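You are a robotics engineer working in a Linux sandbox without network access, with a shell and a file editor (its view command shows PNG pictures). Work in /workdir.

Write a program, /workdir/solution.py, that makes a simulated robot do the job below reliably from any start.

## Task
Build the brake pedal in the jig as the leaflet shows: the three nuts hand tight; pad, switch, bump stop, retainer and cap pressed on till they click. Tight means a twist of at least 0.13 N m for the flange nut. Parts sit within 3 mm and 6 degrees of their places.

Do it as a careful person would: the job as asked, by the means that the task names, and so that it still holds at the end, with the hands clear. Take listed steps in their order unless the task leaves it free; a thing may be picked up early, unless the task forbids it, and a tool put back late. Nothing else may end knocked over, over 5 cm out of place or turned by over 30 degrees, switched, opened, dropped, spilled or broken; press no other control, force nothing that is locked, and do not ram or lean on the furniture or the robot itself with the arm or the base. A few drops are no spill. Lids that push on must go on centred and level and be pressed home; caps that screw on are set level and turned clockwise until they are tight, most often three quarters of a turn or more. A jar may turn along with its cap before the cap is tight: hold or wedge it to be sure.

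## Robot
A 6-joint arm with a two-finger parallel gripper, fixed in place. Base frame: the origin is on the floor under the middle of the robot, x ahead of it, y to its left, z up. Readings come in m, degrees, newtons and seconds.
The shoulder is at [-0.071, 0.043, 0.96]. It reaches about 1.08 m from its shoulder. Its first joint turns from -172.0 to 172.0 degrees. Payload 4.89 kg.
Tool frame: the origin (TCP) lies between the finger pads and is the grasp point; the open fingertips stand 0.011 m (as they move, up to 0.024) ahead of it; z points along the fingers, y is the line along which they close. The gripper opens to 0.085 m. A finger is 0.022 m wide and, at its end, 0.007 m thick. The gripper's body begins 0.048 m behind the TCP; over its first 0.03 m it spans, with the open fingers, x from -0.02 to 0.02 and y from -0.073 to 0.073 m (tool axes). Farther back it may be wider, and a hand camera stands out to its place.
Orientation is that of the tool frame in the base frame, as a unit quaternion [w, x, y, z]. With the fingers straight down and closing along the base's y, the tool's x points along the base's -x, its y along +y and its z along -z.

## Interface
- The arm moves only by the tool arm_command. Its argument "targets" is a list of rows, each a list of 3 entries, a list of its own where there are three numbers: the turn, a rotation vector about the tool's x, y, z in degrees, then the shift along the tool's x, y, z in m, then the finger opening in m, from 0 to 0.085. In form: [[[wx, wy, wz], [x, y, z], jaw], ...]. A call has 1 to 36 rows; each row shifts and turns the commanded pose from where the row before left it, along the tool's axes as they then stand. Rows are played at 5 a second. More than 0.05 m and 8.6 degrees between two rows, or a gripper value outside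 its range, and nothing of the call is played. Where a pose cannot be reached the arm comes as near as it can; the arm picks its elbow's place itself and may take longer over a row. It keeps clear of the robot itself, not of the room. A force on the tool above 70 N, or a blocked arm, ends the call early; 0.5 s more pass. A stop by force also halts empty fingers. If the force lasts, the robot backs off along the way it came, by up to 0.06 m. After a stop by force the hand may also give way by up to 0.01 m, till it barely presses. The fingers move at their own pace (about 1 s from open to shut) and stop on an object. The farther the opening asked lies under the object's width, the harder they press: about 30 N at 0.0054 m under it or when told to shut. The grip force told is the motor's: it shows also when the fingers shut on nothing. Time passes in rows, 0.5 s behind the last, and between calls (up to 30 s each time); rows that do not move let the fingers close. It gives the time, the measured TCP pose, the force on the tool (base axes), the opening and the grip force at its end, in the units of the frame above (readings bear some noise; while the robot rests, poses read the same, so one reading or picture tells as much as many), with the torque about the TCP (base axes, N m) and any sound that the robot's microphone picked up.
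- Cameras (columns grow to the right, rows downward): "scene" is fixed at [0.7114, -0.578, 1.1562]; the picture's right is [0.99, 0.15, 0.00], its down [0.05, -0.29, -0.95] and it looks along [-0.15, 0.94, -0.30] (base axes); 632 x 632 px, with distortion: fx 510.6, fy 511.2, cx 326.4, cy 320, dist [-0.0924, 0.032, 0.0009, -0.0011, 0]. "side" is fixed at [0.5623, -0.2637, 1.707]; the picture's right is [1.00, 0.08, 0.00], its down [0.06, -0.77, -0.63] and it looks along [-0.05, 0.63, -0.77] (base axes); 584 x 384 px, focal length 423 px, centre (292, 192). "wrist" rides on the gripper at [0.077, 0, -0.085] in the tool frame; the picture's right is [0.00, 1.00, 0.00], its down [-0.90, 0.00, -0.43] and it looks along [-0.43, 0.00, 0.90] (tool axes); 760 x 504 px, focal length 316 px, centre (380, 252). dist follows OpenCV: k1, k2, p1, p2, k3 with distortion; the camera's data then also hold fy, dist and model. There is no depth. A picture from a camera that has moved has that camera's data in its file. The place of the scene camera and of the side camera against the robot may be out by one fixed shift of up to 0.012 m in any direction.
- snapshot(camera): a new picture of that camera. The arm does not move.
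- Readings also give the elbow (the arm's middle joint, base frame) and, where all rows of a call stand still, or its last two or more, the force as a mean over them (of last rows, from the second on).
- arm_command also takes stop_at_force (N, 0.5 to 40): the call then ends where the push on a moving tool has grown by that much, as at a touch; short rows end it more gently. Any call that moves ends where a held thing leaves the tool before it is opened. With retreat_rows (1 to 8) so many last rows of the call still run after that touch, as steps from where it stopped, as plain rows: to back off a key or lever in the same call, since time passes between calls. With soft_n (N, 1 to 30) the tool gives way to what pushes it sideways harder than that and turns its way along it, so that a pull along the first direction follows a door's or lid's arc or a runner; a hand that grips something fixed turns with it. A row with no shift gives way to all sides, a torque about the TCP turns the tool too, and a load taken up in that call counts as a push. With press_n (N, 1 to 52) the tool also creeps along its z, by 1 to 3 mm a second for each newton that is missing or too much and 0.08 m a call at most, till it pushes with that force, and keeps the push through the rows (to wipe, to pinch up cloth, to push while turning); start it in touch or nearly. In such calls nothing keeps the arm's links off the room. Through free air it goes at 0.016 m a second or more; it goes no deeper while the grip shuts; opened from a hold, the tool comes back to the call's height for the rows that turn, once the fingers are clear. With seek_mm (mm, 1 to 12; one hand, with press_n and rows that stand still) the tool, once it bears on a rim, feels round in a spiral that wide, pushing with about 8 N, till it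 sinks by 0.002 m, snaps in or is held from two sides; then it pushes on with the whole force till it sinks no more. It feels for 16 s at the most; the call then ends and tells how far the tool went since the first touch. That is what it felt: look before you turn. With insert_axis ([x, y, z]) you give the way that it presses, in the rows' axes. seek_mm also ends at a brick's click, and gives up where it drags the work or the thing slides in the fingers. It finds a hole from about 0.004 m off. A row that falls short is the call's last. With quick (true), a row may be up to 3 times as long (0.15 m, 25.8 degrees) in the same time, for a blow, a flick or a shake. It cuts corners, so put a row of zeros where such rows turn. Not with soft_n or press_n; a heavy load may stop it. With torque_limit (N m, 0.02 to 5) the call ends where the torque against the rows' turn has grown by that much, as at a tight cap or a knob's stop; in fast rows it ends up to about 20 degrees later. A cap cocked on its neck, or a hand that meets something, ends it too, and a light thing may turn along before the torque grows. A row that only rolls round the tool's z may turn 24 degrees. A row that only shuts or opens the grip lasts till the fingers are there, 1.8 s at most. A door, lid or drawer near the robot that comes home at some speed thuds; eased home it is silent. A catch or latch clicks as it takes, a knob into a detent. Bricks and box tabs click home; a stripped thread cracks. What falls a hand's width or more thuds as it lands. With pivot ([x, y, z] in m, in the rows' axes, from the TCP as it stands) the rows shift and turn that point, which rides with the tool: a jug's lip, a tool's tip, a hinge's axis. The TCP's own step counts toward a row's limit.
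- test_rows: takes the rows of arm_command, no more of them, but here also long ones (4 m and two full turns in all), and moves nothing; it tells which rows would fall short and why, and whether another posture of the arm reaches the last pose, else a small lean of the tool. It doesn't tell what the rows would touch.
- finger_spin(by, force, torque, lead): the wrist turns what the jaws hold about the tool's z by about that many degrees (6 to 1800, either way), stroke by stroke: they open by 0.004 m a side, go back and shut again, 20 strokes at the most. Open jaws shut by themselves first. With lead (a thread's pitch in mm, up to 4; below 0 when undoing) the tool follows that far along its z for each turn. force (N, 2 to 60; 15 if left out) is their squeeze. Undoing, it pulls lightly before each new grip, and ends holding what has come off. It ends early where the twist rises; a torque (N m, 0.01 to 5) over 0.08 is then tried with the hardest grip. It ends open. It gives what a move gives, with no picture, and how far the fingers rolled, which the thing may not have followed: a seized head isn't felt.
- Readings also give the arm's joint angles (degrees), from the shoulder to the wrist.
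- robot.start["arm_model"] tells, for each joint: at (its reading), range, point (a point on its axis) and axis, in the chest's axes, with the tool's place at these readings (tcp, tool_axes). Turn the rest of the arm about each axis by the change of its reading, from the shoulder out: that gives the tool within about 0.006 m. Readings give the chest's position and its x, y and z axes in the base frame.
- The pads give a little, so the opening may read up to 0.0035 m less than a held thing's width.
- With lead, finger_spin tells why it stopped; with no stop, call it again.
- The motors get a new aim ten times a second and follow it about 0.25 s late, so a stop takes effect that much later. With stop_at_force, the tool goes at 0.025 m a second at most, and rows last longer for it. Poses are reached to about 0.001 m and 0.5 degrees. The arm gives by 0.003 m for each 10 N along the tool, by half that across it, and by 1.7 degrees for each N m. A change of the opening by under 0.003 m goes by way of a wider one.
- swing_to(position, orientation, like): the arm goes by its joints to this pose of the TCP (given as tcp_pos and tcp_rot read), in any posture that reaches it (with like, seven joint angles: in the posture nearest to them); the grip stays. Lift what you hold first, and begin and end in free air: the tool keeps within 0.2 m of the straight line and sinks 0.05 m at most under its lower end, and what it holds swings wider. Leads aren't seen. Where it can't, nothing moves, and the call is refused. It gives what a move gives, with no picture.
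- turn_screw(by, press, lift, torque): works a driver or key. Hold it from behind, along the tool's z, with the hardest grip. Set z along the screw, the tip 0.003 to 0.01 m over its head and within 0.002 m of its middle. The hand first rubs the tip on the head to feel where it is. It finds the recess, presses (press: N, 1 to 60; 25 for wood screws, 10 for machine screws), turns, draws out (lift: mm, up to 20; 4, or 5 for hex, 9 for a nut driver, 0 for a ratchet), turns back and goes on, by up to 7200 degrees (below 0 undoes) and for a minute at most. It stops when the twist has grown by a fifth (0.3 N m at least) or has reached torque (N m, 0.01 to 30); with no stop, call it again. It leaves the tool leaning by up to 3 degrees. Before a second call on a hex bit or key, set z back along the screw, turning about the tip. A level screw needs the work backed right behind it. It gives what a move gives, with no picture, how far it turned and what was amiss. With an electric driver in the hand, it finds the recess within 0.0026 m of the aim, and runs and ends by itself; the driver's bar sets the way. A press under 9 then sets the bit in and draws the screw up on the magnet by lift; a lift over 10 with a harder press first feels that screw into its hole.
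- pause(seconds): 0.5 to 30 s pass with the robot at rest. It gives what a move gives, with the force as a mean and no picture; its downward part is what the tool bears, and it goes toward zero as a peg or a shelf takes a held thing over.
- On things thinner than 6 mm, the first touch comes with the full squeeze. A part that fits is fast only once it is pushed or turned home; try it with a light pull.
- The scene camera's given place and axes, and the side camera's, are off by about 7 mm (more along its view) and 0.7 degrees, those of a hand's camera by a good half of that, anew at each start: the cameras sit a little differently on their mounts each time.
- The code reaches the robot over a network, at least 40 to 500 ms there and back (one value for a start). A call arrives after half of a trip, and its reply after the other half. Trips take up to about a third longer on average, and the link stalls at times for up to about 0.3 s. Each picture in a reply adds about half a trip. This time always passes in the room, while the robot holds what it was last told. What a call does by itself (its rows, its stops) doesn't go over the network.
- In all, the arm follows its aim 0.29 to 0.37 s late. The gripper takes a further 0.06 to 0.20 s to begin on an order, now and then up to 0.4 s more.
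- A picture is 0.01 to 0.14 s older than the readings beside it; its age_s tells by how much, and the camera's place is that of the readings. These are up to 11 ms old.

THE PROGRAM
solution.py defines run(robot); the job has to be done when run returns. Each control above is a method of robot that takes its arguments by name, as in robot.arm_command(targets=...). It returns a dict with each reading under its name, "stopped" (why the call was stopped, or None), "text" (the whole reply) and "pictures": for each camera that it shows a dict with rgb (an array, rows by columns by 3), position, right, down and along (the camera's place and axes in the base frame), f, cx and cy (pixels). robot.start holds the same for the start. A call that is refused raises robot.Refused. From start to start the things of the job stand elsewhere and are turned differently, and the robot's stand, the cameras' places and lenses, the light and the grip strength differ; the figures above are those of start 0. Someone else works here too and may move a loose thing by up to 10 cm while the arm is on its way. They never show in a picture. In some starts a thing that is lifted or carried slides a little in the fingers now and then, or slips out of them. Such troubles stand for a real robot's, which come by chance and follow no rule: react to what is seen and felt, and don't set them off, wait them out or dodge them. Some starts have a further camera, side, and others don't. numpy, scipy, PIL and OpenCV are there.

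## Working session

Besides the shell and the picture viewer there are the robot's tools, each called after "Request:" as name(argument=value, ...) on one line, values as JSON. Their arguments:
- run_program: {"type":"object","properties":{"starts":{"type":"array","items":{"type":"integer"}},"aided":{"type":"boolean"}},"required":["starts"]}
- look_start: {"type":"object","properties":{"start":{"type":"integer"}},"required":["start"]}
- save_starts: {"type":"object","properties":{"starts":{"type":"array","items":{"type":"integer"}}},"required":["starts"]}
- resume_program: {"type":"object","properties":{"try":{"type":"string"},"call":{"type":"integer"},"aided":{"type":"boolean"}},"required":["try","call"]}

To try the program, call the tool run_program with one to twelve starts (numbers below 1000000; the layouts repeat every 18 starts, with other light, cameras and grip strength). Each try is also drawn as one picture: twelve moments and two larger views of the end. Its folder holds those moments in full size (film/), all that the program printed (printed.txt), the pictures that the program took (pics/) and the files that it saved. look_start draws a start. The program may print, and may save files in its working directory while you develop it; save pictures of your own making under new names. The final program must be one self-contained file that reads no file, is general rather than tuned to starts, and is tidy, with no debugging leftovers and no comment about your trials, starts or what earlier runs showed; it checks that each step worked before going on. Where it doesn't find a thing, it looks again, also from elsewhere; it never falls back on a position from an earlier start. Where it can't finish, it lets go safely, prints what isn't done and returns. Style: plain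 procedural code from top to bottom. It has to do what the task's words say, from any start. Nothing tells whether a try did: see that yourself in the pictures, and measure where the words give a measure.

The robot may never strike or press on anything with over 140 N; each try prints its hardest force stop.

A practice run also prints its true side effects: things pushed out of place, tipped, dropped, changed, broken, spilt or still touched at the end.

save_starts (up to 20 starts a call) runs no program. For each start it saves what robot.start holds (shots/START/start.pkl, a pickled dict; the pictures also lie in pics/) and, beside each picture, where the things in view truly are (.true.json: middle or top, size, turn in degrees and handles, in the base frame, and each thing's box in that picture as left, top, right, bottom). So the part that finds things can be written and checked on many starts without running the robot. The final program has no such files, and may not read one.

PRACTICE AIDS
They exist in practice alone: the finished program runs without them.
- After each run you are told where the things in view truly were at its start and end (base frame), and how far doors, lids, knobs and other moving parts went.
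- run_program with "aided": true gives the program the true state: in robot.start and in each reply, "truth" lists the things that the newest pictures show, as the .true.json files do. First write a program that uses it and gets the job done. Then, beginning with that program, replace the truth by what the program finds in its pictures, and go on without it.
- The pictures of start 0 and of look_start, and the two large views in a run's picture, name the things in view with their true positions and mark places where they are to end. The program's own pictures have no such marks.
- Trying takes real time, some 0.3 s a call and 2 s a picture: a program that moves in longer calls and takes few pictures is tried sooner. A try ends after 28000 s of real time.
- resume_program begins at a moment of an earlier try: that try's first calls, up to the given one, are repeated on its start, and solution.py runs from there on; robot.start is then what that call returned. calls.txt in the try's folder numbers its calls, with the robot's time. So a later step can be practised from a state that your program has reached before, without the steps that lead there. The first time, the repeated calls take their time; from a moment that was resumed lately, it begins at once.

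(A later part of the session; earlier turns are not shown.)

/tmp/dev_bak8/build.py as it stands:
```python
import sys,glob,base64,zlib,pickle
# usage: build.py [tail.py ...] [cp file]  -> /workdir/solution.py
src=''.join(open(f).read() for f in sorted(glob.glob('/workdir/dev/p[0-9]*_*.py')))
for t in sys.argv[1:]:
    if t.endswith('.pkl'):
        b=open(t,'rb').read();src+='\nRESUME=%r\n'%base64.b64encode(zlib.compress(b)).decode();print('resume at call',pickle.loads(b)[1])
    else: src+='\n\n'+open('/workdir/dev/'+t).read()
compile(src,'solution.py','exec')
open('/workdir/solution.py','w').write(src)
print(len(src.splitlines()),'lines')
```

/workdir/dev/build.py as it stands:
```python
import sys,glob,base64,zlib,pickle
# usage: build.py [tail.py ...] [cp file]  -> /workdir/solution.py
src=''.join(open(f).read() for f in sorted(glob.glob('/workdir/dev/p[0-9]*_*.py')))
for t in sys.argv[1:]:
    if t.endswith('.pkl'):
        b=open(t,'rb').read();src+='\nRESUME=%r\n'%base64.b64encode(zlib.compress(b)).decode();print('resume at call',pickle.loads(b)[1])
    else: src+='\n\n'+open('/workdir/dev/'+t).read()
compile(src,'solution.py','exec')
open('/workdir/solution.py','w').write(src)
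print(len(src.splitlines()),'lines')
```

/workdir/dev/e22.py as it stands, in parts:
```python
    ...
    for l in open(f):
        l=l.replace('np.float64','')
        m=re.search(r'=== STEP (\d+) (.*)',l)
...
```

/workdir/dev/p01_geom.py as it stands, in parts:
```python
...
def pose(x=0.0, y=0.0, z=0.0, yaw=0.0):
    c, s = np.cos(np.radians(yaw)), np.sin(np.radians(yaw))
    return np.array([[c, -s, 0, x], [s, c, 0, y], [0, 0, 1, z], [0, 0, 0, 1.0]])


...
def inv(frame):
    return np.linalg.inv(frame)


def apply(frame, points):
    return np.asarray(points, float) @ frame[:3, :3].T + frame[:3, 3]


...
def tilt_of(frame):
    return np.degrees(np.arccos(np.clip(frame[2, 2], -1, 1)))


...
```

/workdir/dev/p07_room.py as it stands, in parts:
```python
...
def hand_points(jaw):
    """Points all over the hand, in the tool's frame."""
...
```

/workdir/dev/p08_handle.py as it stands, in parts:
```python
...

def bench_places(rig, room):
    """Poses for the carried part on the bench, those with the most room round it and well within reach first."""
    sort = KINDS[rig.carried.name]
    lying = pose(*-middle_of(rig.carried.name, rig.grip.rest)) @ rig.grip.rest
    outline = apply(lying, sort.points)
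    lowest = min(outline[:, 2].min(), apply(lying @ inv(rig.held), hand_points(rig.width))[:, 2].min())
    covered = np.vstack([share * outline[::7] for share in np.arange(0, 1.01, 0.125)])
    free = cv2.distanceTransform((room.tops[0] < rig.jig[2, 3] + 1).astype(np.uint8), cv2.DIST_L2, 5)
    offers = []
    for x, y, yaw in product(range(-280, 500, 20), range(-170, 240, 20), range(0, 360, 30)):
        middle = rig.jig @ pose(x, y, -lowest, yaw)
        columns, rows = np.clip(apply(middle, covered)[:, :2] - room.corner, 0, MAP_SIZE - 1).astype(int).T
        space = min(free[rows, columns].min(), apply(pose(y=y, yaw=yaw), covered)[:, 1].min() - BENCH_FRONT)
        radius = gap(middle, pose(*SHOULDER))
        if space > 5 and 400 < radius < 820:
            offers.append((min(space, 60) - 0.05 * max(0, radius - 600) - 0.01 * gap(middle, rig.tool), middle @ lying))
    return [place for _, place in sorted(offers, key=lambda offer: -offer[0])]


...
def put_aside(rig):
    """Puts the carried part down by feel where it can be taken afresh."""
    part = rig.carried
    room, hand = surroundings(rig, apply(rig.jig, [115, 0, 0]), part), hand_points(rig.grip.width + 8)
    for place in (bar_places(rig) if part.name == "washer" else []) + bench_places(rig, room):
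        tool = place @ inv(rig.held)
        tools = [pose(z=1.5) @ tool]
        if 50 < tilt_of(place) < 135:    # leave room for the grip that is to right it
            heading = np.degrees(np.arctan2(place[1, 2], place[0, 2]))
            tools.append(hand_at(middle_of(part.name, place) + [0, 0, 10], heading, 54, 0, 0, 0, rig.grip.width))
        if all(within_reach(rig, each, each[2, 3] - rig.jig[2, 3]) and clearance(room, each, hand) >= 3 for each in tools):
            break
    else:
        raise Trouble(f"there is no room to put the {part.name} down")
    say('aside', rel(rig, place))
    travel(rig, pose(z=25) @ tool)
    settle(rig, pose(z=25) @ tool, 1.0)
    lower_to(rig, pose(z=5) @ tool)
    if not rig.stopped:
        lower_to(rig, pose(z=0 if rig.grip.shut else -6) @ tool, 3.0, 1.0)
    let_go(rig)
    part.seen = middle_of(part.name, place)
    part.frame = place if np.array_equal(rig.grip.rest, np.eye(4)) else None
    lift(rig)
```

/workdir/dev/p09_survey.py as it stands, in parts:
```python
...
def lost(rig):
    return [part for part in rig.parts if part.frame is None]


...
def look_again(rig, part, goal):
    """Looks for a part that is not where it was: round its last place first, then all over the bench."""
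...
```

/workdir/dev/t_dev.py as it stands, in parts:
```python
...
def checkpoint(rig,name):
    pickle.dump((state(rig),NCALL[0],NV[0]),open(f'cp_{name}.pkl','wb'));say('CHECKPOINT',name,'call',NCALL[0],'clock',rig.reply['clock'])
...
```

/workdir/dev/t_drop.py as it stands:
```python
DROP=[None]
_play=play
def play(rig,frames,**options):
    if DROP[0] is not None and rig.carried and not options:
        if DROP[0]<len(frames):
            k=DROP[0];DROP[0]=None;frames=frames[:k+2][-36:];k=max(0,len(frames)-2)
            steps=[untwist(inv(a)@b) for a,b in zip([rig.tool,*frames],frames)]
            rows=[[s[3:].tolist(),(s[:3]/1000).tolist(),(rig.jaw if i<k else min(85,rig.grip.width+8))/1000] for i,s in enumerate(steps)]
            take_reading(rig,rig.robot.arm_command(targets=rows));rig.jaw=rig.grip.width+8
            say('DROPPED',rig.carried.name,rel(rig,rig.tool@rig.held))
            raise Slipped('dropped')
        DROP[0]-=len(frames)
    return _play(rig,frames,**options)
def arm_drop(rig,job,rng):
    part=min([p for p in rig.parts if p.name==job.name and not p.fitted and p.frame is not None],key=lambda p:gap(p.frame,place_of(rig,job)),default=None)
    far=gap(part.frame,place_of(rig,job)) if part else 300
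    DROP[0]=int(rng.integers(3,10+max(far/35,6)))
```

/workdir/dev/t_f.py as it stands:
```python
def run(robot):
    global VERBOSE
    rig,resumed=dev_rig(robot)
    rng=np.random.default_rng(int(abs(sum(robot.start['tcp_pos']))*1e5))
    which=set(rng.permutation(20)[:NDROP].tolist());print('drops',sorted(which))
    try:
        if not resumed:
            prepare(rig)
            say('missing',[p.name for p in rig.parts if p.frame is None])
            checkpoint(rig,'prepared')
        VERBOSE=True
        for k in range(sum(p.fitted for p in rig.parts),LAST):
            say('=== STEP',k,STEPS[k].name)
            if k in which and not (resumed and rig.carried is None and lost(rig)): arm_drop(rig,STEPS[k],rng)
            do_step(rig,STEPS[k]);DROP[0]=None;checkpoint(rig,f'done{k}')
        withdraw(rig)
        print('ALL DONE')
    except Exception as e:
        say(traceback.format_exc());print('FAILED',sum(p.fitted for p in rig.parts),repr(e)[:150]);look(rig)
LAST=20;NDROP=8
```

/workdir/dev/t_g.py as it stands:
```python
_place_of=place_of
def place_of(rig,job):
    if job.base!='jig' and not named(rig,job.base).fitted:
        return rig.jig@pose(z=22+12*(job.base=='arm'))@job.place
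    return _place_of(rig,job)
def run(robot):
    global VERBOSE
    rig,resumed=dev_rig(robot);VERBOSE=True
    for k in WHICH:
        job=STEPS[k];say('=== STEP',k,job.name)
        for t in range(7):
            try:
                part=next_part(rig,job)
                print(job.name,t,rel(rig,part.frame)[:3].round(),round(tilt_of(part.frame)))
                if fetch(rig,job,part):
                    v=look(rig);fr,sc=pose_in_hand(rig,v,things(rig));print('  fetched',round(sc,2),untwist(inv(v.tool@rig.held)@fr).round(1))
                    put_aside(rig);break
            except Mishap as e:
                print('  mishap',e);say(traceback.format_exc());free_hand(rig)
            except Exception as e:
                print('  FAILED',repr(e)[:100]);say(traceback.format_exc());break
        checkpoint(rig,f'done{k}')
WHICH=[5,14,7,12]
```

View /workdir/runs/038_start16/film.png

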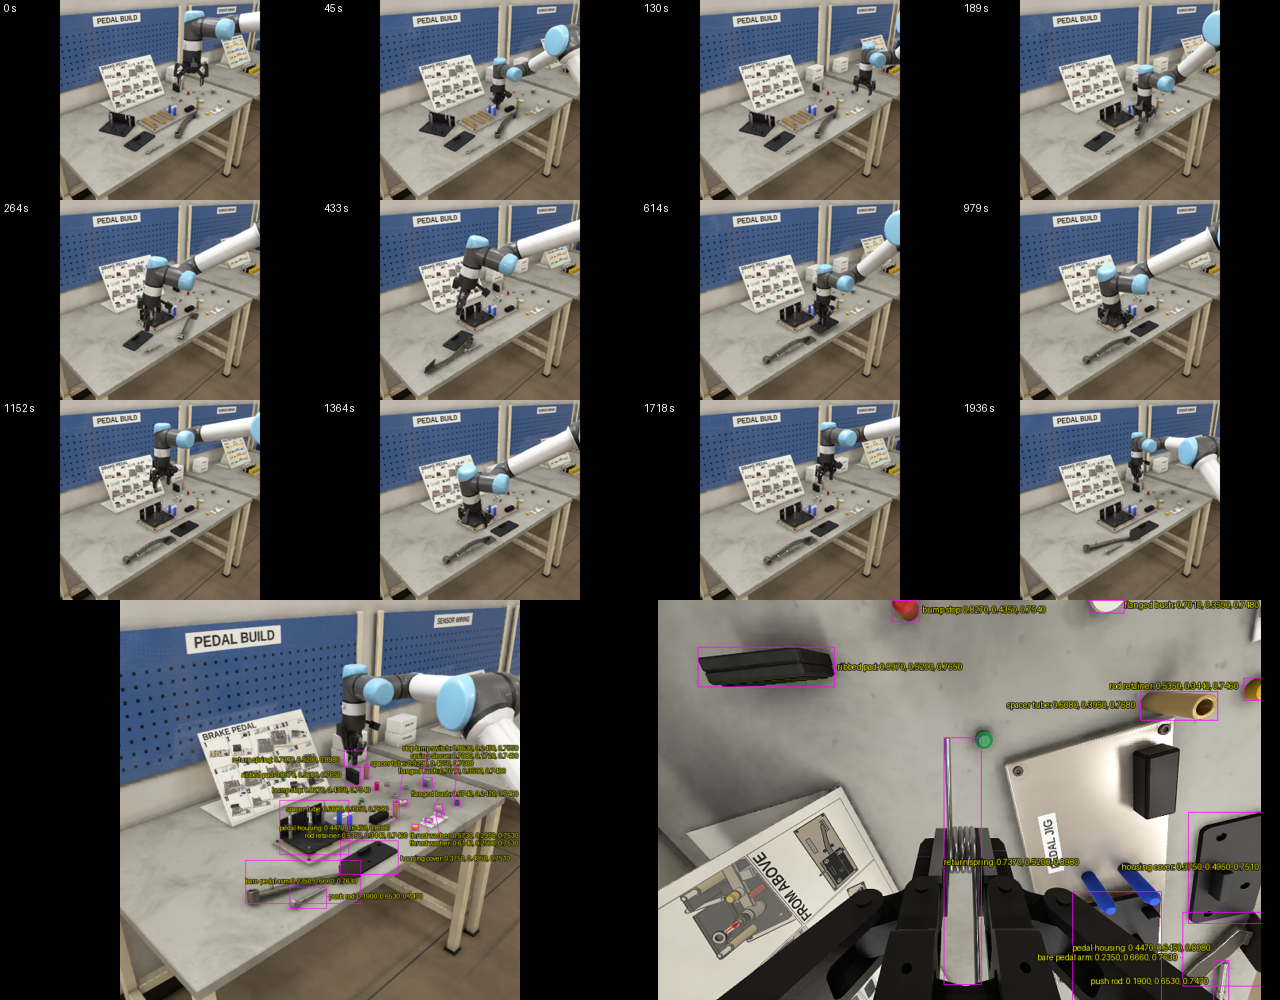

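```bash
cd /workdir/dev; python - <<'E'
def sub(f,a,b):
    s=open(f).read();assert s.count(a)==1,(f,a,s.count(a));open(f,'w').write(s.replace(a,b))
sub('p08_handle.py','def bench_places(rig, room):','def bench_places(rig, room, hand):')
sub('p08_handle.py','apply(lying @ inv(rig.held), hand_points(rig.width))[:, 2].min())','apply(lying @ inv(rig.held), hand)[:, 2].min())')
sub('p08_handle.py','+ bench_places(rig, room):','+ bench_places(rig, room, hand):')
sub('t_g.py','''    for k in WHICH:
''','''    for p in lost(rig):
        look_again(rig,p,pose());print('found',p.name,p.frame is not None and round(tilt_of(p.frame)))
    checkpoint(rig,'found')
    for k in WHICH:
''')
sub('t_g.py','WHICH=[5,14,7,12]','WHICH=[7,12]')
E
python build.py t_dev.py t_g.py ../runs/033_start16/cp_drop12.pkl
```

```text
resume at call 134
2062 lines
```

Request:
resume_program(try="033_start16", call=134, aided=true)

```text
start 16: the program ran to its end; ended at 897 s after 178 calls; force stops 0; side effects: none; picture: runs/039_start16/film.png
truly, at the start (base frame, m): pedal housing middle [0.371, 0.865, 0.786], turned -110.0 degrees; bare pedal arm middle [0.412, 0.481, 0.763], turned -20.0 degrees; thrust washer middle [0.573, 0.295, 0.753], turned -50.0 degrees; flanged bush middle [0.674, 0.242, 0.748], turned -159.0 degrees; spacer tube middle [0.608, 0.395, 0.768], turned -115.0 degrees; thrust washer middle [0.614, 0.25, 0.753], turned -39.0 degrees; flanged bush middle [0.701, 0.359, 0.748], turned -69.0 degrees; spacer tube middle [0.929, 0.465, 0.768], turned 82.0 degrees; push rod middle [0.192, 0.649, 0.745], turned -137.0 degrees; spring sleeve middle [0.708, 0.172, 0.748], turned 37.0 degrees; return spring middle [0.773, 0.548, 0.747], turned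 -48.0 degrees; housing cover middle [0.256, 0.728, 0.751], turned -35.0 degrees; ribbed pad middle [0.897, 0.52, 0.765], turned -147.0 degrees; rod retainer middle [0.535, 0.344, 0.746], turned 36.0 degrees; bump stop middle [0.827, 0.435, 0.754], turned -147.0 degrees; stop lamp switch middle [0.863, 0.245, 0.755], turned -129.0 degrees
truly, at the end (base frame, m): pedal housing middle [0.447, 0.646, 0.808], turned -45.0 degrees; bare pedal arm middle [0.396, 0.468, 0.757], turned -20.0 degrees; thrust washer middle [0.573, 0.295, 0.753], turned -50.0 degrees; flanged bush middle [0.674, 0.242, 0.748], turned -159.0 degrees; spacer tube middle [0.608, 0.395, 0.768], turned -115.0 degrees; thrust washer middle [0.614, 0.25, 0.753], turned -39.0 degrees; flanged bush middle [0.701, 0.359, 0.748], turned -69.0 degrees; spacer tube middle [0.929, 0.465, 0.768], turned 82.0 degrees; push rod middle [0.232, 0.636, 0.745], turned 46.0 degrees; spring sleeve middle [0.708, 0.172, 0.748], turned 37.0 degrees; return spring middle [0.726, 0.281, 0.747], turned 164.0 degrees; housing cover middle [0.261, 0.736, 0.751], turned -32.0 degrees; ribbed pad middle [0.897, 0.52, 0.765], turned -147.0 degrees; rod retainer middle [0.535, 0.344, 0.746], turned 36.0 degrees; bump stop middle [0.827, 0.435, 0.754], turned -147.0 degrees; stop lamp switch middle [0.863, 0.245, 0.755], turned -129.0 degrees
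found cover 0
found arm 90
found rod 90
found spring 90
rod 0 [-207. -157.  -12.] 90
  mishap the rod slipped out of the fingers
rod 1 [-203. -153.  -21.] 0
  fetched 0.69 [-0.3 -0.2 -0.7 -1.4  0.8  1.1]
spring 0 [309. 135. -10.] 90
spring 1 [488. -41. -23.] 0
  fetched 0.66 [-0.1 -0.2  0.1 -0.8  0.4 -0.5]
```

```bash
cd /workdir/runs; awk '/=== STEP/{p=0} /=== STEP 7 /{p=1} p' 039_start16/log.txt | head -14 | sed -e "s/np.float64//g; s/  */ /g; s/ [0-9]*s\]/]/" | cut -c1-230; awk '/\[181/,/\[185/' 038_start16/log.txt | cut -c1-250 | head; cd ../dev; sed -i 's/NDROP=8/NDROP=6/' t_f.py; python build.py t_dev.py t_drop.py t_f.py
```

```text
[201] === STEP 7 rod
[201] part at [-206.7 -157.1 -12.22 73.82 67.97 -77.29] 90.14
[201] grip False {'width': (8.0), 'cost': (-3.0), 'slack': ((-5.6), 6), 'shut': 0.0, 'opening': (20.0), 'margin': 8} 93.18 0.14
[202] > arm_command 20 {} p [185.8 658.4 801.1] F [1.1, 0.5, -0.5] T [-0.02, 0.02, -0.05] w 19.6 g 0.1 
[203] > arm_command 1 {} p [185.9 660.3 801.4] F [-0.4, 0.1, 0.3] T [-0.03, -0.01, 0.02] w 19.6 g 0.1 
[204] view 71
[205] > arm_command 1 {} p [191.3 661.6 802.4] F [0.0, -0.3, -0.3] T [0.03, 0.02, 0.05] w 19.6 g 0.1 
[206] > arm_command 13 {'stop_at_force': 6.0} p [190.8 662.1 765.5] F [-0.1, -0.2, 0.0] T [0.04, -0.01, -0.01] w 19.6 g 0.2 
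[207] > arm_command 1 {} p [192.3 662.2 765.5] F [-0.5, 0.1, -0.5] T [-0.01, 0.0, 0.02] w 19.6 g 0.4 
[208] > arm_command 1 {} p [192.4 662.1 765.4] F [0.1, 0.7, 0.6] T [0.02, 0.03, 0.0] w 7.9 g 29.8 {'mean force': [-0.08, 0.16, 0.13]}
[208] held 7.9 29.8
[209] > arm_command 2 {} p [193.5 661.9 786.1] F [0.1, 0.4, -1.3] T [0.01, -0.01, 0.01] w 7.9 g 29.3 
[210] > arm_command 7 {} p [192.2 662.3 888.6] F [-0.5, 0.0, -0.6] T [0.03, 0.01, 0.0] w 0.0 g 24.4 stopped in row 7: the held thing left the tool; the commanded pose is now the measured one 
[210] Traceback (most recent call last):
[181 320s]   > arm_command 1 {} p [137.1 733.9 766. ] F [0.2, -0.2, -0.8] T [-0.01, 0.01, -0.02] w 36.2 g 0.0  
[182 321s]   > arm_command 1 {} p [137.1 734.  766.2] F [0.1, 0.0, 0.7] T [0.04, 0.04, -0.05] w 25.3 g 30.0  {'mean force': [0.1, 0.01, 0.27]}
[182 321s] held 25.3 30.0
[183 322s]   > arm_command 2 {} p [137.3 734.2 784.8] F [-0.6, -0.2, -5.0] T [-0.05, 0.0, 0.0] w 25.3 g 30.2  
[184 323s]   > arm_command 7 {} p [137.5 734.7 894.4] F [-0.7, -0.1, -0.6] T [0.02, -0.01, 0.02] w 0.0 g 22.1 stopped in row 7: the held thing left the tool; the commanded pose is now the measured one 
[184 323s] Traceback (most recent call last):
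  File "solution.py", line 2049, in run
    if fetch(rig,job,part):
       ~~~~~^^^^^^^^^^^^^^
  File "solution.py", line 1840, in fetch
2073 lines
```

Request:
run_program(starts=[44,45,46,47,48,49,50,51,52,53,54,55], aided=true)

```text
start 44: the program ran to its end; ended at 2531 s after 933 calls; force stops 0; side effects: none; picture: runs/040_start44/film.png
truly, at the start (base frame, m): pedal housing middle [0.273, 0.828, 0.786], turned 140.0 degrees; bare pedal arm middle [0.256, 0.41, 0.763], turned -36.0 degrees; thrust washer middle [0.464, 0.18, 0.752], turned -50.0 degrees; flanged bush middle [0.585, 0.127, 0.748], turned -135.0 degrees; spacer tube middle [0.501, 0.253, 0.768], turned 16.0 degrees; thrust washer middle [0.507, 0.147, 0.753], turned -47.0 degrees; flanged bush middle [0.601, 0.221, 0.748], turned -46.0 degrees; spacer tube middle [0.687, 0.194, 0.768], turned 112.0 degrees; push rod middle [0.105, 0.612, 0.745], turned -120.0 degrees; spring sleeve middle [0.549, 0.061, 0.748], turned 45.0 degrees; return spring middle [0.775, 0.385, 0.747], turned -127.0 degrees; housing cover middle [0.201, 0.684, 0.751], turned -43.0 degrees; ribbed pad middle [0.871, 0.338, 0.765], turned -65.0 degrees; rod retainer middle [0.748, 0.246, 0.746], turned -152.0 degrees; bump stop middle [0.381, 0.258, 0.754], turned -180.0 degrees; stop lamp switch middle [0.668, 0.039, 0.755], turned 13.0 degrees
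truly, at the end (base frame, m): pedal housing middle [0.341, 0.539, 0.808], turned -45.0 degrees; bare pedal arm middle [0.4, 0.449, 0.797], turned -45.0 degrees; flanged bush middle [0.318, 0.551, 0.778], turned -81.0 degrees; spacer tube middle [0.317, 0.608, 0.796], turned 29.0 degrees; thrust washer middle [0.433, 0.417, 0.792], turned -67.0 degrees; flanged bush middle [0.318, 0.552, 0.796], turned -9.0 degrees; spacer tube middle [0.408, 0.516, 0.796], turned 154.0 degrees; push rod middle [0.386, 0.548, 0.796], turned 134.0 degrees; spring sleeve middle [0.318, 0.552, 0.812], turned 72.0 degrees; return spring middle [0.34, 0.558, 0.811], turned -44.0 degrees; housing cover middle [0.201, 0.684, 0.751], turned -43.0 degrees; ribbed pad middle [0.871, 0.338, 0.765], turned -65.0 degrees; rod retainer middle [0.353, 0.516, 0.808], turned -146.0 degrees; bump stop middle [0.327, 0.509, 0.782], turned -150.0 degrees; stop lamp switch middle [0.35, 0.467, 0.783], turned -46.0 degrees; shaft cap middle [0.744, 0.18, 0.746], turned -123.0 degrees
drops [7, 8, 9, 10, 13, 18]
FAILED 13 Trouble('the washer was not found')

start 45: the program ran to its end; ended at 3486 s after 1104 calls; force stops 0; side effects: none; picture: runs/040_start45/film.png
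truly, at the start (base frame, m): pedal housing middle [0.397, 0.915, 0.786], turned -136.0 degrees; bare pedal arm middle [0.37, 0.458, 0.763], turned -43.0 degrees; thrust washer middle [0.534, 0.258, 0.753], turned -45.0 degrees; flanged bush middle [0.726, 0.468, 0.748], turned 65.0 degrees; spacer tube middle [0.594, 0.31, 0.768], turned -46.0 degrees; thrust washer middle [0.576, 0.222, 0.753], turned -47.0 degrees; flanged bush middle [0.646, 0.337, 0.748], turned -50.0 degrees; spacer tube middle [0.777, 0.502, 0.768], turned 127.0 degrees; push rod middle [0.166, 0.649, 0.745], turned -126.0 degrees; spring sleeve middle [0.79, 0.373, 0.748], turned -84.0 degrees; return spring middle [0.765, 0.205, 0.747], turned -109.0 degrees; housing cover middle [0.254, 0.806, 0.751], turned -54.0 degrees; ribbed pad middle [0.693, 0.582, 0.765], turned 128.0 degrees; rod retainer middle [0.616, 0.24, 0.746], turned -118.0 degrees; bump stop middle [0.685, 0.13, 0.754], turned -6.0 degrees; stop lamp switch middle [0.643, 0.187, 0.755], turned -97.0 degrees
truly, at the end (base frame, m): pedal housing middle [0.412, 0.61, 0.808], turned -45.0 degrees; bare pedal arm middle [0.476, 0.534, 0.793], turned -33.0 degrees; thrust washer middle [0.389, 0.622, 0.769], turned -146.0 degrees; flanged bush middle [0.389, 0.622, 0.778], turned 146.0 degrees; spacer tube middle [0.594, 0.31, 0.768], turned -46.0 degrees; thrust washer middle [0.576, 0.222, 0.753], turned -47.0 degrees; flanged bush middle [0.646, 0.337, 0.748], turned -50.0 degrees; spacer tube middle [0.777, 0.502, 0.768], turned 127.0 degrees; push rod middle [0.166, 0.649, 0.745], turned -126.0 degrees; spring sleeve middle [0.79, 0.373, 0.748], turned -84.0 degrees; return spring middle [0.765, 0.205, 0.747],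 turned -109.0 degrees; housing cover middle [0.254, 0.806, 0.751], turned -54.0 degrees; ribbed pad middle [0.693, 0.582, 0.765], turned 128.0 degrees; rod retainer middle [0.616, 0.24, 0.746], turned -118.0 degrees; bump stop middle [0.398, 0.579, 0.782], turned 46.0 degrees; stop lamp switch middle [0.421, 0.537, 0.783], turned -45.0 degrees
drops [1, 2, 5, 13, 14, 19]
FAILED 5 Trouble('the arm could not be fitted')

start 46: the program ran to its end; ended at 396 s after 143 calls; force stops 0; side effects: none; picture: runs/040_start46/film.png
truly, at the start (base frame, m): pedal housing middle [0.3, 0.716, 0.786], turned 132.0 degrees; bare pedal arm middle [0.328, 0.363, 0.763], turned -45.0 degrees; thrust washer middle [0.498, 0.152, 0.753], turned -45.0 degrees; flanged bush middle [0.544, 0.183, 0.748], turned -41.0 degrees; spacer tube middle [0.578, 0.048, 0.768], turned -2.0 degrees; thrust washer middle [0.533, 0.108, 0.753], turned -36.0 degrees; flanged bush middle [0.595, 0.156, 0.748], turned -38.0 degrees; spacer tube middle [0.667, 0.353, 0.768], turned 27.0 degrees; push rod middle [0.133, 0.511, 0.745], turned -141.0 degrees; spring sleeve middle [0.655, 0.003, 0.748], turned 118.0 degrees; return spring middle [0.645, 0.238, 0.747], turned -39.0 degrees; housing cover middle [0.159, 0.591, 0.751], turned -48.0 degrees; ribbed pad middle [0.885, 0.195, 0.765], turned 134.0 degrees; rod retainer middle [0.441, 0.178, 0.746], turned -163.0 degrees; bump stop middle [0.46, 0.241, 0.754], turned -138.0 degrees; stop lamp switch middle [0.723, 0.135, 0.755], turned 96.0 degrees
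truly, at the end (base frame, m): pedal housing middle [0.376, 0.471, 0.812], turned -43.0 degrees; bare pedal arm middle [0.328, 0.363, 0.763], turned -45.0 degrees; thrust washer middle [0.498, 0.152, 0.753], turned -45.0 degrees; flanged bush middle [0.544, 0.183, 0.748], turned -41.0 degrees; spacer tube middle [0.578, 0.048, 0.768], turned -2.0 degrees; thrust washer middle [0.533, 0.108, 0.753], turned -36.0 degrees; flanged bush middle [0.595, 0.156, 0.748], turned -38.0 degrees; spacer tube middle [0.667, 0.353, 0.768], turned 27.0 degrees; push rod middle [0.133, 0.511, 0.745], turned -141.0 degrees; spring sleeve middle [0.655, 0.003, 0.748], turned 118.0 degrees; return spring middle [0.645, 0.238, 0.747], turned -39.0 degrees; housing cover middle [0.159, 0.591, 0.751], turned -48.0 degrees; ribbed pad middle [0.885, 0.195, 0.765], turned 134.0 degrees; rod retainer middle [0.441, 0.178, 0.746], turned -163.0 degrees; bump stop middle [0.46, 0.241, 0.754], turned -138.0 degrees; stop lamp switch middle [0.723, 0.135, 0.755], turned 96.0 degrees
drops [1, 5, 6, 7, 9, 12]
FAILED 0 Trouble('the housing was not found')

start 47: the program ran to its end; ended at 1019 s after 365 calls; force stops 0; side effects: none; picture: runs/040_start47/film.png
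truly, at the start (base frame, m): 
truly, at the end (base frame, m): 
drops [0, 4, 5, 6, 11, 15]
FAILED 3 Trouble('the bump stop could not be fitted')

start 48: the program ran to its end; ended at 2520 s after 899 calls; force stops 0; side effects: none; picture: runs/040_start48/film.png
truly, at the start (base frame, m): pedal housing middle [0.475, 0.725, 0.786], turned -122.0 degrees; bare pedal arm middle [0.468, 0.359, 0.763], turned -46.0 degrees; thrust washer middle [0.64, 0.144, 0.752], turned -45.0 degrees; flanged bush middle [0.596, 0.232, 0.748], turned -143.0 degrees; spacer tube middle [0.723, 0.48, 0.768], turned -15.0 degrees; thrust washer middle [0.681, 0.111, 0.753], turned -45.0 degrees; flanged bush middle [0.742, 0.195, 0.748], turned -30.0 degrees; spacer tube middle [0.699, 0.224, 0.768], turned 160.0 degrees; push rod middle [0.215, 0.642, 0.745], turned -118.0 degrees; spring sleeve middle [0.763, 0.079, 0.748], turned 106.0 degrees; return spring middle [0.919, 0.105, 0.747], turned -59.0 degrees; housing cover middle [0.287, 0.807, 0.751], turned -44.0 degrees; ribbed pad middle [0.881, 0.002, 0.765], turned 177.0 degrees; rod retainer middle [0.848, 0.36, 0.746], turned -118.0 degrees; bump stop middle [0.851, 0.23, 0.754], turned -124.0 degrees; stop lamp switch middle [0.77, 0.297, 0.755], turned -159.0 degrees
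truly, at the end (base frame, m): pedal housing middle [0.518, 0.504, 0.808], turned -45.0 degrees; bare pedal arm middle [0.577, 0.413, 0.797], turned -44.0 degrees; thrust washer middle [0.495, 0.516, 0.769], turned 61.0 degrees; flanged bush middle [0.495, 0.516, 0.778], turned -102.0 degrees; spacer tube middle [0.493, 0.572, 0.796], turned 11.0 degrees; thrust washer middle [0.495, 0.516, 0.82], turned -42.0 degrees; flanged bush middle [0.495, 0.516, 0.796], turned -3.0 degrees; spacer tube middle [0.584, 0.482, 0.796], turned 176.0 degrees; push rod middle [0.562, 0.513, 0.796], turned -45.0 degrees; spring sleeve middle [0.495, 0.516, 0.812], turned 135.0 degrees; return spring middle [0.517, 0.523, 0.811], turned -45.0 degrees; housing cover middle [0.526, 0.512, 0.834], turned -45.0 degrees; ribbed pad middle [0.639, 0.311, 0.8], turned -44.0 degrees; rod retainer middle [0.531, 0.481, 0.808], turned -132.0 degrees; bump stop middle [0.504, 0.473, 0.782], turned -88.0 degrees; stop lamp switch middle [0.527, 0.431, 0.783], turned -46.0 degrees
drops [0, 9, 10, 16, 18, 19]
ALL DONE

start 49: the program ran to its end; ended at 1505 s after 646 calls; force stops 0; side effects: none; picture: runs/040_start49/film.png
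truly, at the start (base frame, m): 
truly, at the end (base frame, m): pedal housing middle [0.412, 0.539, 0.808], turned -45.0 degrees; bare pedal arm middle [0.47, 0.448, 0.797], turned -45.0 degrees; thrust washer middle [0.389, 0.551, 0.769], turned -42.0 degrees; flanged bush middle [0.389, 0.551, 0.778], turned 149.0 degrees; spacer tube middle [0.464, 0.519, 0.785], turned 28.0 degrees; thrust washer middle [0.577, 0.144, 0.753], turned -43.0 degrees; flanged bush middle [0.389, 0.552, 0.796], turned 27.0 degrees; spacer tube middle [0.693, 0.357, 0.768], turned 36.0 degrees; push rod middle [0.456, 0.548, 0.796], turned -45.0 degrees; spring sleeve middle [0.389, 0.552, 0.812], turned 61.0 degrees; return spring middle [0.596, 0.53, 0.747], turned 14.0 degrees; housing cover middle [0.165, 0.66, 0.751], turned -55.0 degrees; ribbed pad middle [0.739, 0.384, 0.765], turned -62.0 degrees; rod retainer middle [0.424, 0.516, 0.808], turned 51.0 degrees; bump stop middle [0.399, 0.509, 0.782], turned 3.0 degrees; stop lamp switch middle [0.421, 0.467, 0.783], turned -44.0 degrees
drops [0, 2, 4, 10, 12, 17]
FAILED 10 Trouble('the spacer could not be fitted')

start 50: the program ran to its end; ended at 1881 s after 943 calls; force stops 0; side effects: none; picture: runs/040_start50/film.png
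truly, at the start (base frame, m): pedal housing middle [0.575, 0.672, 0.786], turned -45.0 degrees; bare pedal arm middle [0.314, 0.488, 0.763], turned -40.0 degrees; thrust washer middle [0.538, 0.266, 0.753], turned -43.0 degrees; flanged bush middle [0.614, 0.165, 0.748], turned 89.0 degrees; spacer tube middle [0.711, 0.511, 0.768], turned -59.0 degrees; thrust washer middle [0.575, 0.217, 0.753], turned -45.0 degrees; flanged bush middle [0.648, 0.261, 0.748], turned -40.0 degrees; spacer tube middle [0.673, 0.549, 0.768], turned 101.0 degrees; push rod middle [0.118, 0.694, 0.745], turned -167.0 degrees; spring sleeve middle [0.715, 0.277, 0.748], turned -120.0 degrees; return spring middle [0.714, 0.081, 0.747], turned -18.0 degrees; housing cover middle [0.255, 0.744, 0.751], turned -29.0 degrees; ribbed pad middle [0.833, 0.555, 0.765], turned 178.0 degrees; rod retainer middle [0.547, 0.318, 0.746], turned -174.0 degrees; bump stop middle [0.887, 0.491, 0.754], turned 67.0 degrees; stop lamp switch middle [0.799, 0.437, 0.755], turned 16.0 degrees
truly, at the end (base frame, m): pedal housing middle [0.412, 0.61, 0.808], turned -45.0 degrees; bare pedal arm middle [0.471, 0.519, 0.797], turned -45.0 degrees; thrust washer middle [0.389, 0.622, 0.769], turned -22.0 degrees; flanged bush middle [0.389, 0.622, 0.778], turned 136.0 degrees; spacer tube middle [0.478, 0.588, 0.796], turned -44.0 degrees; thrust washer middle [0.389, 0.623, 0.82], turned -27.0 degrees; flanged bush middle [0.389, 0.622, 0.796], turned 5.0 degrees; spacer tube middle [0.389, 0.678, 0.796], turned -30.0 degrees; push rod middle [0.456, 0.619, 0.796], turned -44.0 degrees; spring sleeve middle [0.389, 0.622, 0.812], turned -84.0 degrees; return spring middle [0.412, 0.63, 0.811],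 turned -44.0 degrees; housing cover middle [0.298, 0.741, 0.757], turned -24.0 degrees; ribbed pad middle [0.833, 0.555, 0.765], turned 178.0 degrees; rod retainer middle [0.425, 0.587, 0.808], turned 158.0 degrees; bump stop middle [0.399, 0.58, 0.782], turned -22.0 degrees; stop lamp switch middle [0.422, 0.538, 0.783], turned -45.0 degrees
drops [3, 4, 8, 14, 15, 17]
solution.py:305: RuntimeWarning: invalid value encountered in sqrt
  return np.sqrt(57.5 ** 2 - (jaw / 2 - 5.7) ** 2) - 33.3
FAILED 14 ValueError('cannot convert float NaN to integer')

start 51: the program ran to its end; ended at 2616 s after 1042 calls; force stops 0; side effects: none; picture: runs/040_start51/film.png
truly, at the start (base frame, m): pedal housing middle [0.465, 0.853, 0.786], turned -50.0 degrees; bare pedal arm middle [0.441, 0.41, 0.763], turned -41.0 degrees; thrust washer middle [0.64, 0.223, 0.753], turned -45.0 degrees; flanged bush middle [0.815, 0.261, 0.748], turned 62.0 degrees; spacer tube middle [0.851, 0.226, 0.768], turned -122.0 degrees; thrust washer middle [0.682, 0.185, 0.753], turned -54.0 degrees; flanged bush middle [0.711, 0.302, 0.748], turned -37.0 degrees; spacer tube middle [0.797, 0.192, 0.768], turned -93.0 degrees; push rod middle [0.236, 0.624, 0.745], turned -100.0 degrees; spring sleeve middle [0.776, 0.093, 0.748], turned -120.0 degrees; return spring middle [1.005, 0.368, 0.747], turned -63.0 degrees; housing cover middle [0.322, 0.731, 0.751], turned 122.0 degrees; ribbed pad middle [0.766, 0.534, 0.765], turned 96.0 degrees; rod retainer middle [0.713, 0.364, 0.746], turned 147.0 degrees; bump stop middle [0.929, 0.294, 0.754], turned -83.0 degrees; stop lamp switch middle [0.821, 0.429, 0.755], turned -132.0 degrees
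truly, at the end (base frame, m): pedal housing middle [0.518, 0.575, 0.808], turned -45.0 degrees; bare pedal arm middle [0.577, 0.485, 0.797], turned -45.0 degrees; thrust washer middle [0.495, 0.587, 0.769], turned -73.0 degrees; flanged bush middle [0.495, 0.587, 0.778], turned 94.0 degrees; spacer tube middle [0.585, 0.552, 0.796], turned -115.0 degrees; thrust washer middle [0.495, 0.587, 0.821], turned -54.0 degrees; flanged bush middle [0.495, 0.587, 0.796], turned -9.0 degrees; spacer tube middle [0.494, 0.644, 0.796], turned -48.0 degrees; push rod middle [0.562, 0.584, 0.796], turned 135.0 degrees; spring sleeve middle [0.495, 0.587, 0.812], turned -119.0 degrees; return spring middle [0.515, 0.6, 0.813], turned 97.0 degrees; housing cover middle [0.527, 0.583, 0.837], turned -45.0 degrees; ribbed pad middle [0.766, 0.534, 0.765], turned 96.0 degrees; rod retainer middle [0.53, 0.552, 0.808], turned 20.0 degrees; bump stop middle [0.504, 0.544, 0.782], turned 24.0 degrees; stop lamp switch middle [0.527, 0.502, 0.783], turned -45.0 degrees
drops [1, 7, 8, 11, 12, 15]
FAILED 16 Trouble('a nut did not come tight on its seat')

start 52: the program ran to its end; ended at 2431 s after 844 calls; force stops 0; side effects: none; picture: runs/040_start52/film.png
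truly, at the start (base frame, m): pedal housing middle [0.371, 0.865, 0.786], turned -110.0 degrees; bare pedal arm middle [0.412, 0.481, 0.763], turned -20.0 degrees; thrust washer middle [0.573, 0.295, 0.753], turned -50.0 degrees; flanged bush middle [0.674, 0.242, 0.748], turned -159.0 degrees; spacer tube middle [0.608, 0.395, 0.768], turned -115.0 degrees; thrust washer middle [0.614, 0.25, 0.753], turned -39.0 degrees; flanged bush middle [0.701, 0.359, 0.748], turned -69.0 degrees; spacer tube middle [0.929, 0.465, 0.768], turned 82.0 degrees; push rod middle [0.192, 0.649, 0.745], turned -137.0 degrees; spring sleeve middle [0.708, 0.172, 0.748], turned 37.0 degrees; return spring middle [0.773, 0.548, 0.747], turned -48.0 degrees; housing cover middle [0.256, 0.728, 0.751], turned -35.0 degrees; ribbed pad middle [0.897, 0.52, 0.765], turned -147.0 degrees; rod retainer middle [0.535, 0.344, 0.746], turned 36.0 degrees; bump stop middle [0.827, 0.435, 0.754], turned -147.0 degrees; stop lamp switch middle [0.863, 0.245, 0.755], turned -129.0 degrees
truly, at the end (base frame, m): pedal housing middle [0.447, 0.645, 0.808], turned -45.0 degrees; bare pedal arm middle [0.505, 0.554, 0.797], turned -45.0 degrees; thrust washer middle [0.424, 0.658, 0.769], turned -28.0 degrees; flanged bush middle [0.424, 0.657, 0.778], turned -131.0 degrees; spacer tube middle [0.423, 0.714, 0.796], turned -93.0 degrees; thrust washer middle [0.424, 0.658, 0.82], turned -31.0 degrees; flanged bush middle [0.424, 0.658, 0.796], turned -46.0 degrees; spacer tube middle [0.514, 0.623, 0.796], turned -94.0 degrees; push rod middle [0.492, 0.654, 0.796], turned -46.0 degrees; spring sleeve middle [0.424, 0.658, 0.812], turned 99.0 degrees; return spring middle [0.447, 0.664, 0.811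], turned -45.0 degrees; housing cover middle [0.456, 0.654, 0.834], turned -45.0 degrees; ribbed pad middle [0.565, 0.451, 0.8], turned -45.0 degrees; rod retainer middle [0.46, 0.622, 0.808], turned 149.0 degrees; bump stop middle [0.434, 0.615, 0.782], turned -118.0 degrees; stop lamp switch middle [0.456, 0.573, 0.783], turned -46.0 degrees
drops [7, 9, 12, 14, 15, 17]
ALL DONE

start 53: the program ran to its end; ended at 2134 s after 740 calls; force stops 0; side effects: none; picture: runs/040_start53/film.png
truly, at the start (base frame, m): pedal housing middle [0.354, 0.71, 0.786], turned 41.0 degrees; bare pedal arm middle [0.298, 0.344, 0.763], turned -53.0 degrees; thrust washer middle [0.531, 0.125, 0.751], turned -50.0 degrees; flanged bush middle [0.781, 0.183, 0.748], turned 32.0 degrees; spacer tube middle [0.671, 0.038, 0.768], turned -167.0 degrees; thrust washer middle [0.563, 0.091, 0.745], turned -42.0 degrees; flanged bush middle [0.521, 0.184, 0.748], turned -36.0 degrees; spacer tube middle [0.684, 0.148, 0.768], turned -99.0 degrees; push rod middle [0.13, 0.514, 0.745], turned -143.0 degrees; spring sleeve middle [0.637, 0.139, 0.748], turned 96.0 degrees; return spring middle [0.824, 0.354, 0.747], turned -15.0 degrees; housing cover middle [0.188, 0.6, 0.751], turned -52.0 degrees; ribbed pad middle [0.735, -0.096, 0.765], turned 151.0 degrees; rod retainer middle [0.649, 0.255, 0.746], turned -119.0 degrees; bump stop middle [0.649, 0.087, 0.754], turned -10.0 degrees; stop lamp switch middle [0.571, 0.009, 0.755], turned 147.0 degrees
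truly, at the end (base frame, m): pedal housing middle [0.412, 0.468, 0.808], turned -45.0 degrees; bare pedal arm middle [0.471, 0.378, 0.797], turned -44.0 degrees; thrust washer middle [0.389, 0.481, 0.769], turned 56.0 degrees; flanged bush middle [0.388, 0.48, 0.778], turned 76.0 degrees; spacer tube middle [0.478, 0.447, 0.796], turned -122.0 degrees; thrust washer middle [0.389, 0.481, 0.82], turned 54.0 degrees; flanged bush middle [0.389, 0.481, 0.796], turned -8.0 degrees; spacer tube middle [0.387, 0.537, 0.796], turned -54.0 degrees; push rod middle [0.456, 0.477, 0.796], turned -46.0 degrees; spring sleeve middle [0.389, 0.481, 0.812], turned 141.0 degrees; return spring middle [0.41, 0.488, 0.811], turned -45.0 degrees; housing cover middle [0.42, 0.477, 0.834], turned -45.0 degrees; ribbed pad middle [0.532, 0.276, 0.8], turned -45.0 degrees; rod retainer middle [0.424, 0.446, 0.808], turned -178.0 degrees; bump stop middle [0.398, 0.438, 0.782], turned 33.0 degrees; stop lamp switch middle [0.421, 0.396, 0.783], turned -46.0 degrees
drops [3, 14, 15, 17, 18, 19]
ALL DONE

start 54: the program ran to its end; ended at 4097 s after 1322 calls; force stops 0; side effects: none; picture: runs/040_start54/film.png
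truly, at the start (base frame, m): pedal housing middle [0.414, 0.863, 0.786], turned 121.0 degrees; bare pedal arm middle [0.433, 0.414, 0.763], turned -39.0 degrees; thrust washer middle [0.633, 0.215, 0.753], turned -43.0 degrees; flanged bush middle [0.77, 0.19, 0.748], turned 48.0 degrees; spacer tube middle [0.935, 0.369, 0.768], turned -79.0 degrees; thrust washer middle [0.681, 0.182, 0.753], turned -45.0 degrees; flanged bush middle [0.786, 0.247, 0.748], turned -53.0 degrees; spacer tube middle [0.84, 0.285, 0.768], turned -38.0 degrees; push rod middle [0.214, 0.629, 0.745], turned -120.0 degrees; spring sleeve middle [0.69, 0.13, 0.748], turned 46.0 degrees; return spring middle [0.712, 0.348, 0.748], turned -4.0 degrees; housing cover middle [0.285, 0.704, 0.751], turned -32.0 degrees; ribbed pad middle [0.903, 0.249, 0.765], turned 122.0 degrees; rod retainer middle [0.744, 0.222, 0.746], turned -158.0 degrees; bump stop middle [0.772, 0.524, 0.754], turned 81.0 degrees; stop lamp switch middle [0.708, 0.568, 0.755], turned 72.0 degrees
truly, at the end (base frame, m): pedal housing middle [0.518, 0.574, 0.808], turned -45.0 degrees; bare pedal arm middle [0.609, 0.491, 0.782], turned -54.0 degrees; thrust washer middle [0.495, 0.587, 0.769], turned -29.0 degrees; flanged bush middle [0.495, 0.587, 0.778], turned 92.0 degrees; spacer tube middle [0.935, 0.369, 0.768], turned -79.0 degrees; thrust washer middle [0.681, 0.182, 0.753], turned -45.0 degrees; flanged bush middle [0.786, 0.247, 0.748], turned -53.0 degrees; spacer tube middle [0.84, 0.285, 0.768], turned -38.0 degrees; push rod middle [0.214, 0.629, 0.745], turned -120.0 degrees; spring sleeve middle [0.69, 0.13, 0.748], turned 46.0 degrees; return spring middle [0.712, 0.348, 0.748], turned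 -4.0 degrees; housing cover middle [0.285, 0.704, 0.751], turned -32.0 degrees; ribbed pad middle [0.903, 0.249, 0.765], turned 122.0 degrees; rod retainer middle [0.744, 0.222, 0.746], turned -158.0 degrees; bump stop middle [0.504, 0.544, 0.782], turned 96.0 degrees; stop lamp switch middle [0.527, 0.502, 0.783], turned -45.0 degrees
drops [0, 5, 8, 10, 14, 16]
FAILED 5 Trouble('the arm could not be fitted')

start 55: the program ran to its end; ended at 2297 s after 848 calls; force stops 0; side effects: none; picture: runs/040_start55/film.png
truly, at the start (base frame, m): pedal housing middle [0.389, 0.993, 0.786], turned 132.0 degrees; bare pedal arm middle [0.323, 0.549, 0.763], turned -49.0 degrees; thrust washer middle [0.567, 0.288, 0.753], turned -37.0 degrees; flanged bush middle [0.986, 0.456, 0.748], turned -44.0 degrees; spacer tube middle [0.448, 0.421, 0.768], turned -116.0 degrees; thrust washer middle [0.61, 0.252, 0.753], turned -45.0 degrees; flanged bush middle [0.774, 0.336, 0.748], turned -26.0 degrees; spacer tube middle [0.777, 0.27, 0.768], turned 58.0 degrees; push rod middle [0.169, 0.804, 0.745], turned -165.0 degrees; spring sleeve middle [0.623, 0.7, 0.748], turned 75.0 degrees; return spring middle [0.832, 0.439, 0.747], turned 86.0 degrees; housing cover middle [0.238, 0.91, 0.751], turned -72.0 degrees; ribbed pad middle [0.837, 0.581, 0.765], turned 129.0 degrees; rod retainer middle [0.656, 0.309, 0.746], turned 44.0 degrees; bump stop middle [0.633, 0.351, 0.754], turned -170.0 degrees; stop lamp switch middle [0.736, 0.587, 0.755], turned -129.0 degrees
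truly, at the end (base frame, m): pedal housing middle [0.447, 0.645, 0.808], turned -45.0 degrees; bare pedal arm middle [0.506, 0.555, 0.797], turned -45.0 degrees; thrust washer middle [0.424, 0.657, 0.769], turned -15.0 degrees; flanged bush middle [0.424, 0.657, 0.778], turned -109.0 degrees; spacer tube middle [0.424, 0.713, 0.796], turned -101.0 degrees; thrust washer middle [0.424, 0.658, 0.82], turned -30.0 degrees; flanged bush middle [0.424, 0.658, 0.796], turned -9.0 degrees; spacer tube middle [0.514, 0.624, 0.796], turned 94.0 degrees; push rod middle [0.492, 0.654, 0.796], turned -46.0 degrees; spring sleeve middle [0.424, 0.658, 0.812], turned 83.0 degrees; return spring middle [0.447, 0.665, 0.811], turned -45.0 degrees; housing cover middle [0.456, 0.654, 0.834], turned -45.0 degrees; ribbed pad middle [0.568, 0.452, 0.8], turned -45.0 degrees; rod retainer middle [0.46, 0.622, 0.808], turned -15.0 degrees; bump stop middle [0.434, 0.615, 0.782], turned 167.0 degrees; stop lamp switch middle [0.457, 0.573, 0.783], turned -45.0 degrees
drops [3, 14, 15, 17, 18, 19]
ALL DONE
```

```bash
cd /workdir/dev; cat > sh.sh <<'E'
#!/bin/bash
# sh.sh RUN STEP [N] : step log with view numbers
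awk "/=== STEP/{p=0} /=== STEP $2 /{p=1} p" /workdir/runs/$1/log.txt | grep -v 'Traceback\|File \|\^\^\|raise \|^ *[a-z_]* *[=(]\|^$\|run_path\|^ \|MISHAP' | grep -v '  > ' | sed -e "s/np.float64//g; s/  */ /g; s/ [0-9]*s\]/]/; s/\(\.[0-9][0-9]\)[0-9][0-9]*/\1/g; s/'slack.*'opening/'op/; s/'//g" | awk '/ view /{v=v" "$NF;next} {if(v!="")$0=$0"  <v"v">"; v=""; print}' | cut -c1-150 | head -${3:-40}
E
chmod +x sh.sh; ./sh.sh 040_start46 0 50; awk '/=== STEP/{p=0} /=== STEP 0 /{p=1} p' ../runs/040_start46/log.txt | grep '  > ' | sed -e "s/  */ /g; s/ [0-9]*s\]/]/" | cut -c1-170 | head -16
```

```text
[46] === STEP 0 housing
[46] part at [-153.34 109.42 -22. -0. 0. 176.94] 0.0
[46] grip True {width: 6.7, cost: 0.0, op: 18.7, margin: 8} 180.0 0.0
[51] held 6.7 41.3  <v 22>
[53] placing [ 0. -0. 0. -0. -0. 0.]
[54] SLIPPED housing [-123.78 57.84 161.11 -161.47 79.46 0.8 ]
[57] CHECKPOINT slip57 call 57 clock 153.5
[69] examined housing [-115.23 103.94 -22. -0. 0. 158.48] 0.0 0.41  <v 23 24 25 26 27 28>
[69] aslant [-114.84 103.83 -13.73 -6.29 1.12 158.34] 4.54 0.72
[69] part at [-114.84 103.83 -13.73 -6.29 1.12 158.34] 4.54
[69] grip True {width: 6.7, cost: 0.0, op: 18.7, margin: 8} 180.0 4.54
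[74] held 6.7 40.6  <v 29>
[76] placing [ 0. -0. 0. -0. -0. 0.]
[77] SLIPPED housing [ 24.08 64.36 108.81 -0.32 179.83 0.3 ]
[80] CHECKPOINT slip80 call 80 clock 227.2
[86] examined housing [ 21.4 31.77 -10. -0. 0. -87.97] 0.0 0.08  <v 30 31 32>
[86] aslant [ 17.96 -17.52 13.29 -15.39 -19.8 -2.72] 25.07 0.1
[47] > arm_command 28 {} p [258.6 677.5 874.4] F [-0.5, 0.3, -0.4] T [-0.03, 0.01, -0.01] w 19.0 g 0.0 
[48] > arm_command 1 {} p [258.1 677.3 872.7] F [-0.6, -0.4, -0.3] T [0.0, 0.01, 0.02] w 19.0 g 0.1 
[50] > arm_command 27 {'stop_at_force': 6.0} p [257.8 677.5 794.2] F [-0.1, 0.8, 1.0] T [0.02, -0.01, 0.03] w 19.0 g 0.0 
[51] > arm_command 1 {} p [257.8 677.4 794.1] F [-0.1, -2.1, 1.7] T [0.19, 0.08, 0.07] w 6.7 g 41.3 {'mean force': [0.0, -0.48, 0.51]}
[52] > arm_command 2 {} p [257.8 677.9 813.7] F [0.8, 0.3, -4.4] T [-0.1, 0.14, 0.04] w 6.7 g 41.0 
[53] > arm_command 7 {} p [257. 677.4 924.4] F [0.0, -1.0, -4.7] T [-0.11, 0.13, 0.0] w 6.7 g 41.1 
[54] > arm_command 33 {} p [306.8 644.8 923. ] F [-0.6, 0.0, 0.0] T [-0.01, 0.02, 0.01] w 0.0 g 31.6 stopped in row 11: the held thing left the tool; the commanded pose i
[55] > arm_command 1 {} p [306.4 645.1 922.9] F [0.2, 0.2, 0.1] T [-0.02, 0.0, -0.05] w 12.6 g 0.1 {'mean force': [-0.13, -0.24, -0.06]}
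[56] > arm_command 1 {} p [306.4 645.1 922.9] F [0.5, 0.1, -0.4] T [-0.02, 0.01, 0.0] w 12.6 g 0.1 {'mean force': [-0.14, -0.14, 0.16]}
[57] > arm_command 1 {} p [306.4 645.1 922.9] F [0.6, -0.6, 0.8] T [0.03, 0.0, 0.02] w 12.6 g 0.0 {'mean force': [0.12, 0.11, -0.33]}
[58] > arm_command 20 {} p [394. 615.7 915.4] F [0.1, 0.4, 0.1] T [-0.02, 0.0, -0.06] w 85.3 g 0.0 
[60] > arm_command 18 {} p [379.5 671.9 915.1] F [0.4, 0.4, 0.1] T [0.0, 0.01, 0.02] w 85.3 g 0.0 
[62] > arm_command 18 {} p [326.4 648.1 915.7] F [0.0, 0.1, 0.3] T [0.0, 0.0, -0.01] w 85.3 g 0.1 
[64] > arm_command 32 {} p [323.1 694.4 954.5] F [0.2, -0.8, 0.1] T [-0.02, 0.02, -0.01] w 85.3 g 0.0 
[66] > arm_command 18 {} p [326.7 688.2 955.1] F [0.3, 0.0, -0.7] T [0.0, -0.02, -0.01] w 85.3 g 0.1 
[68] > arm_command 18 {} p [331.2 691.6 955. ] F [-2.0, 0.3, -0.1] T [0.0, -0.01, -0.02] w 85.3 g 0.0 
```

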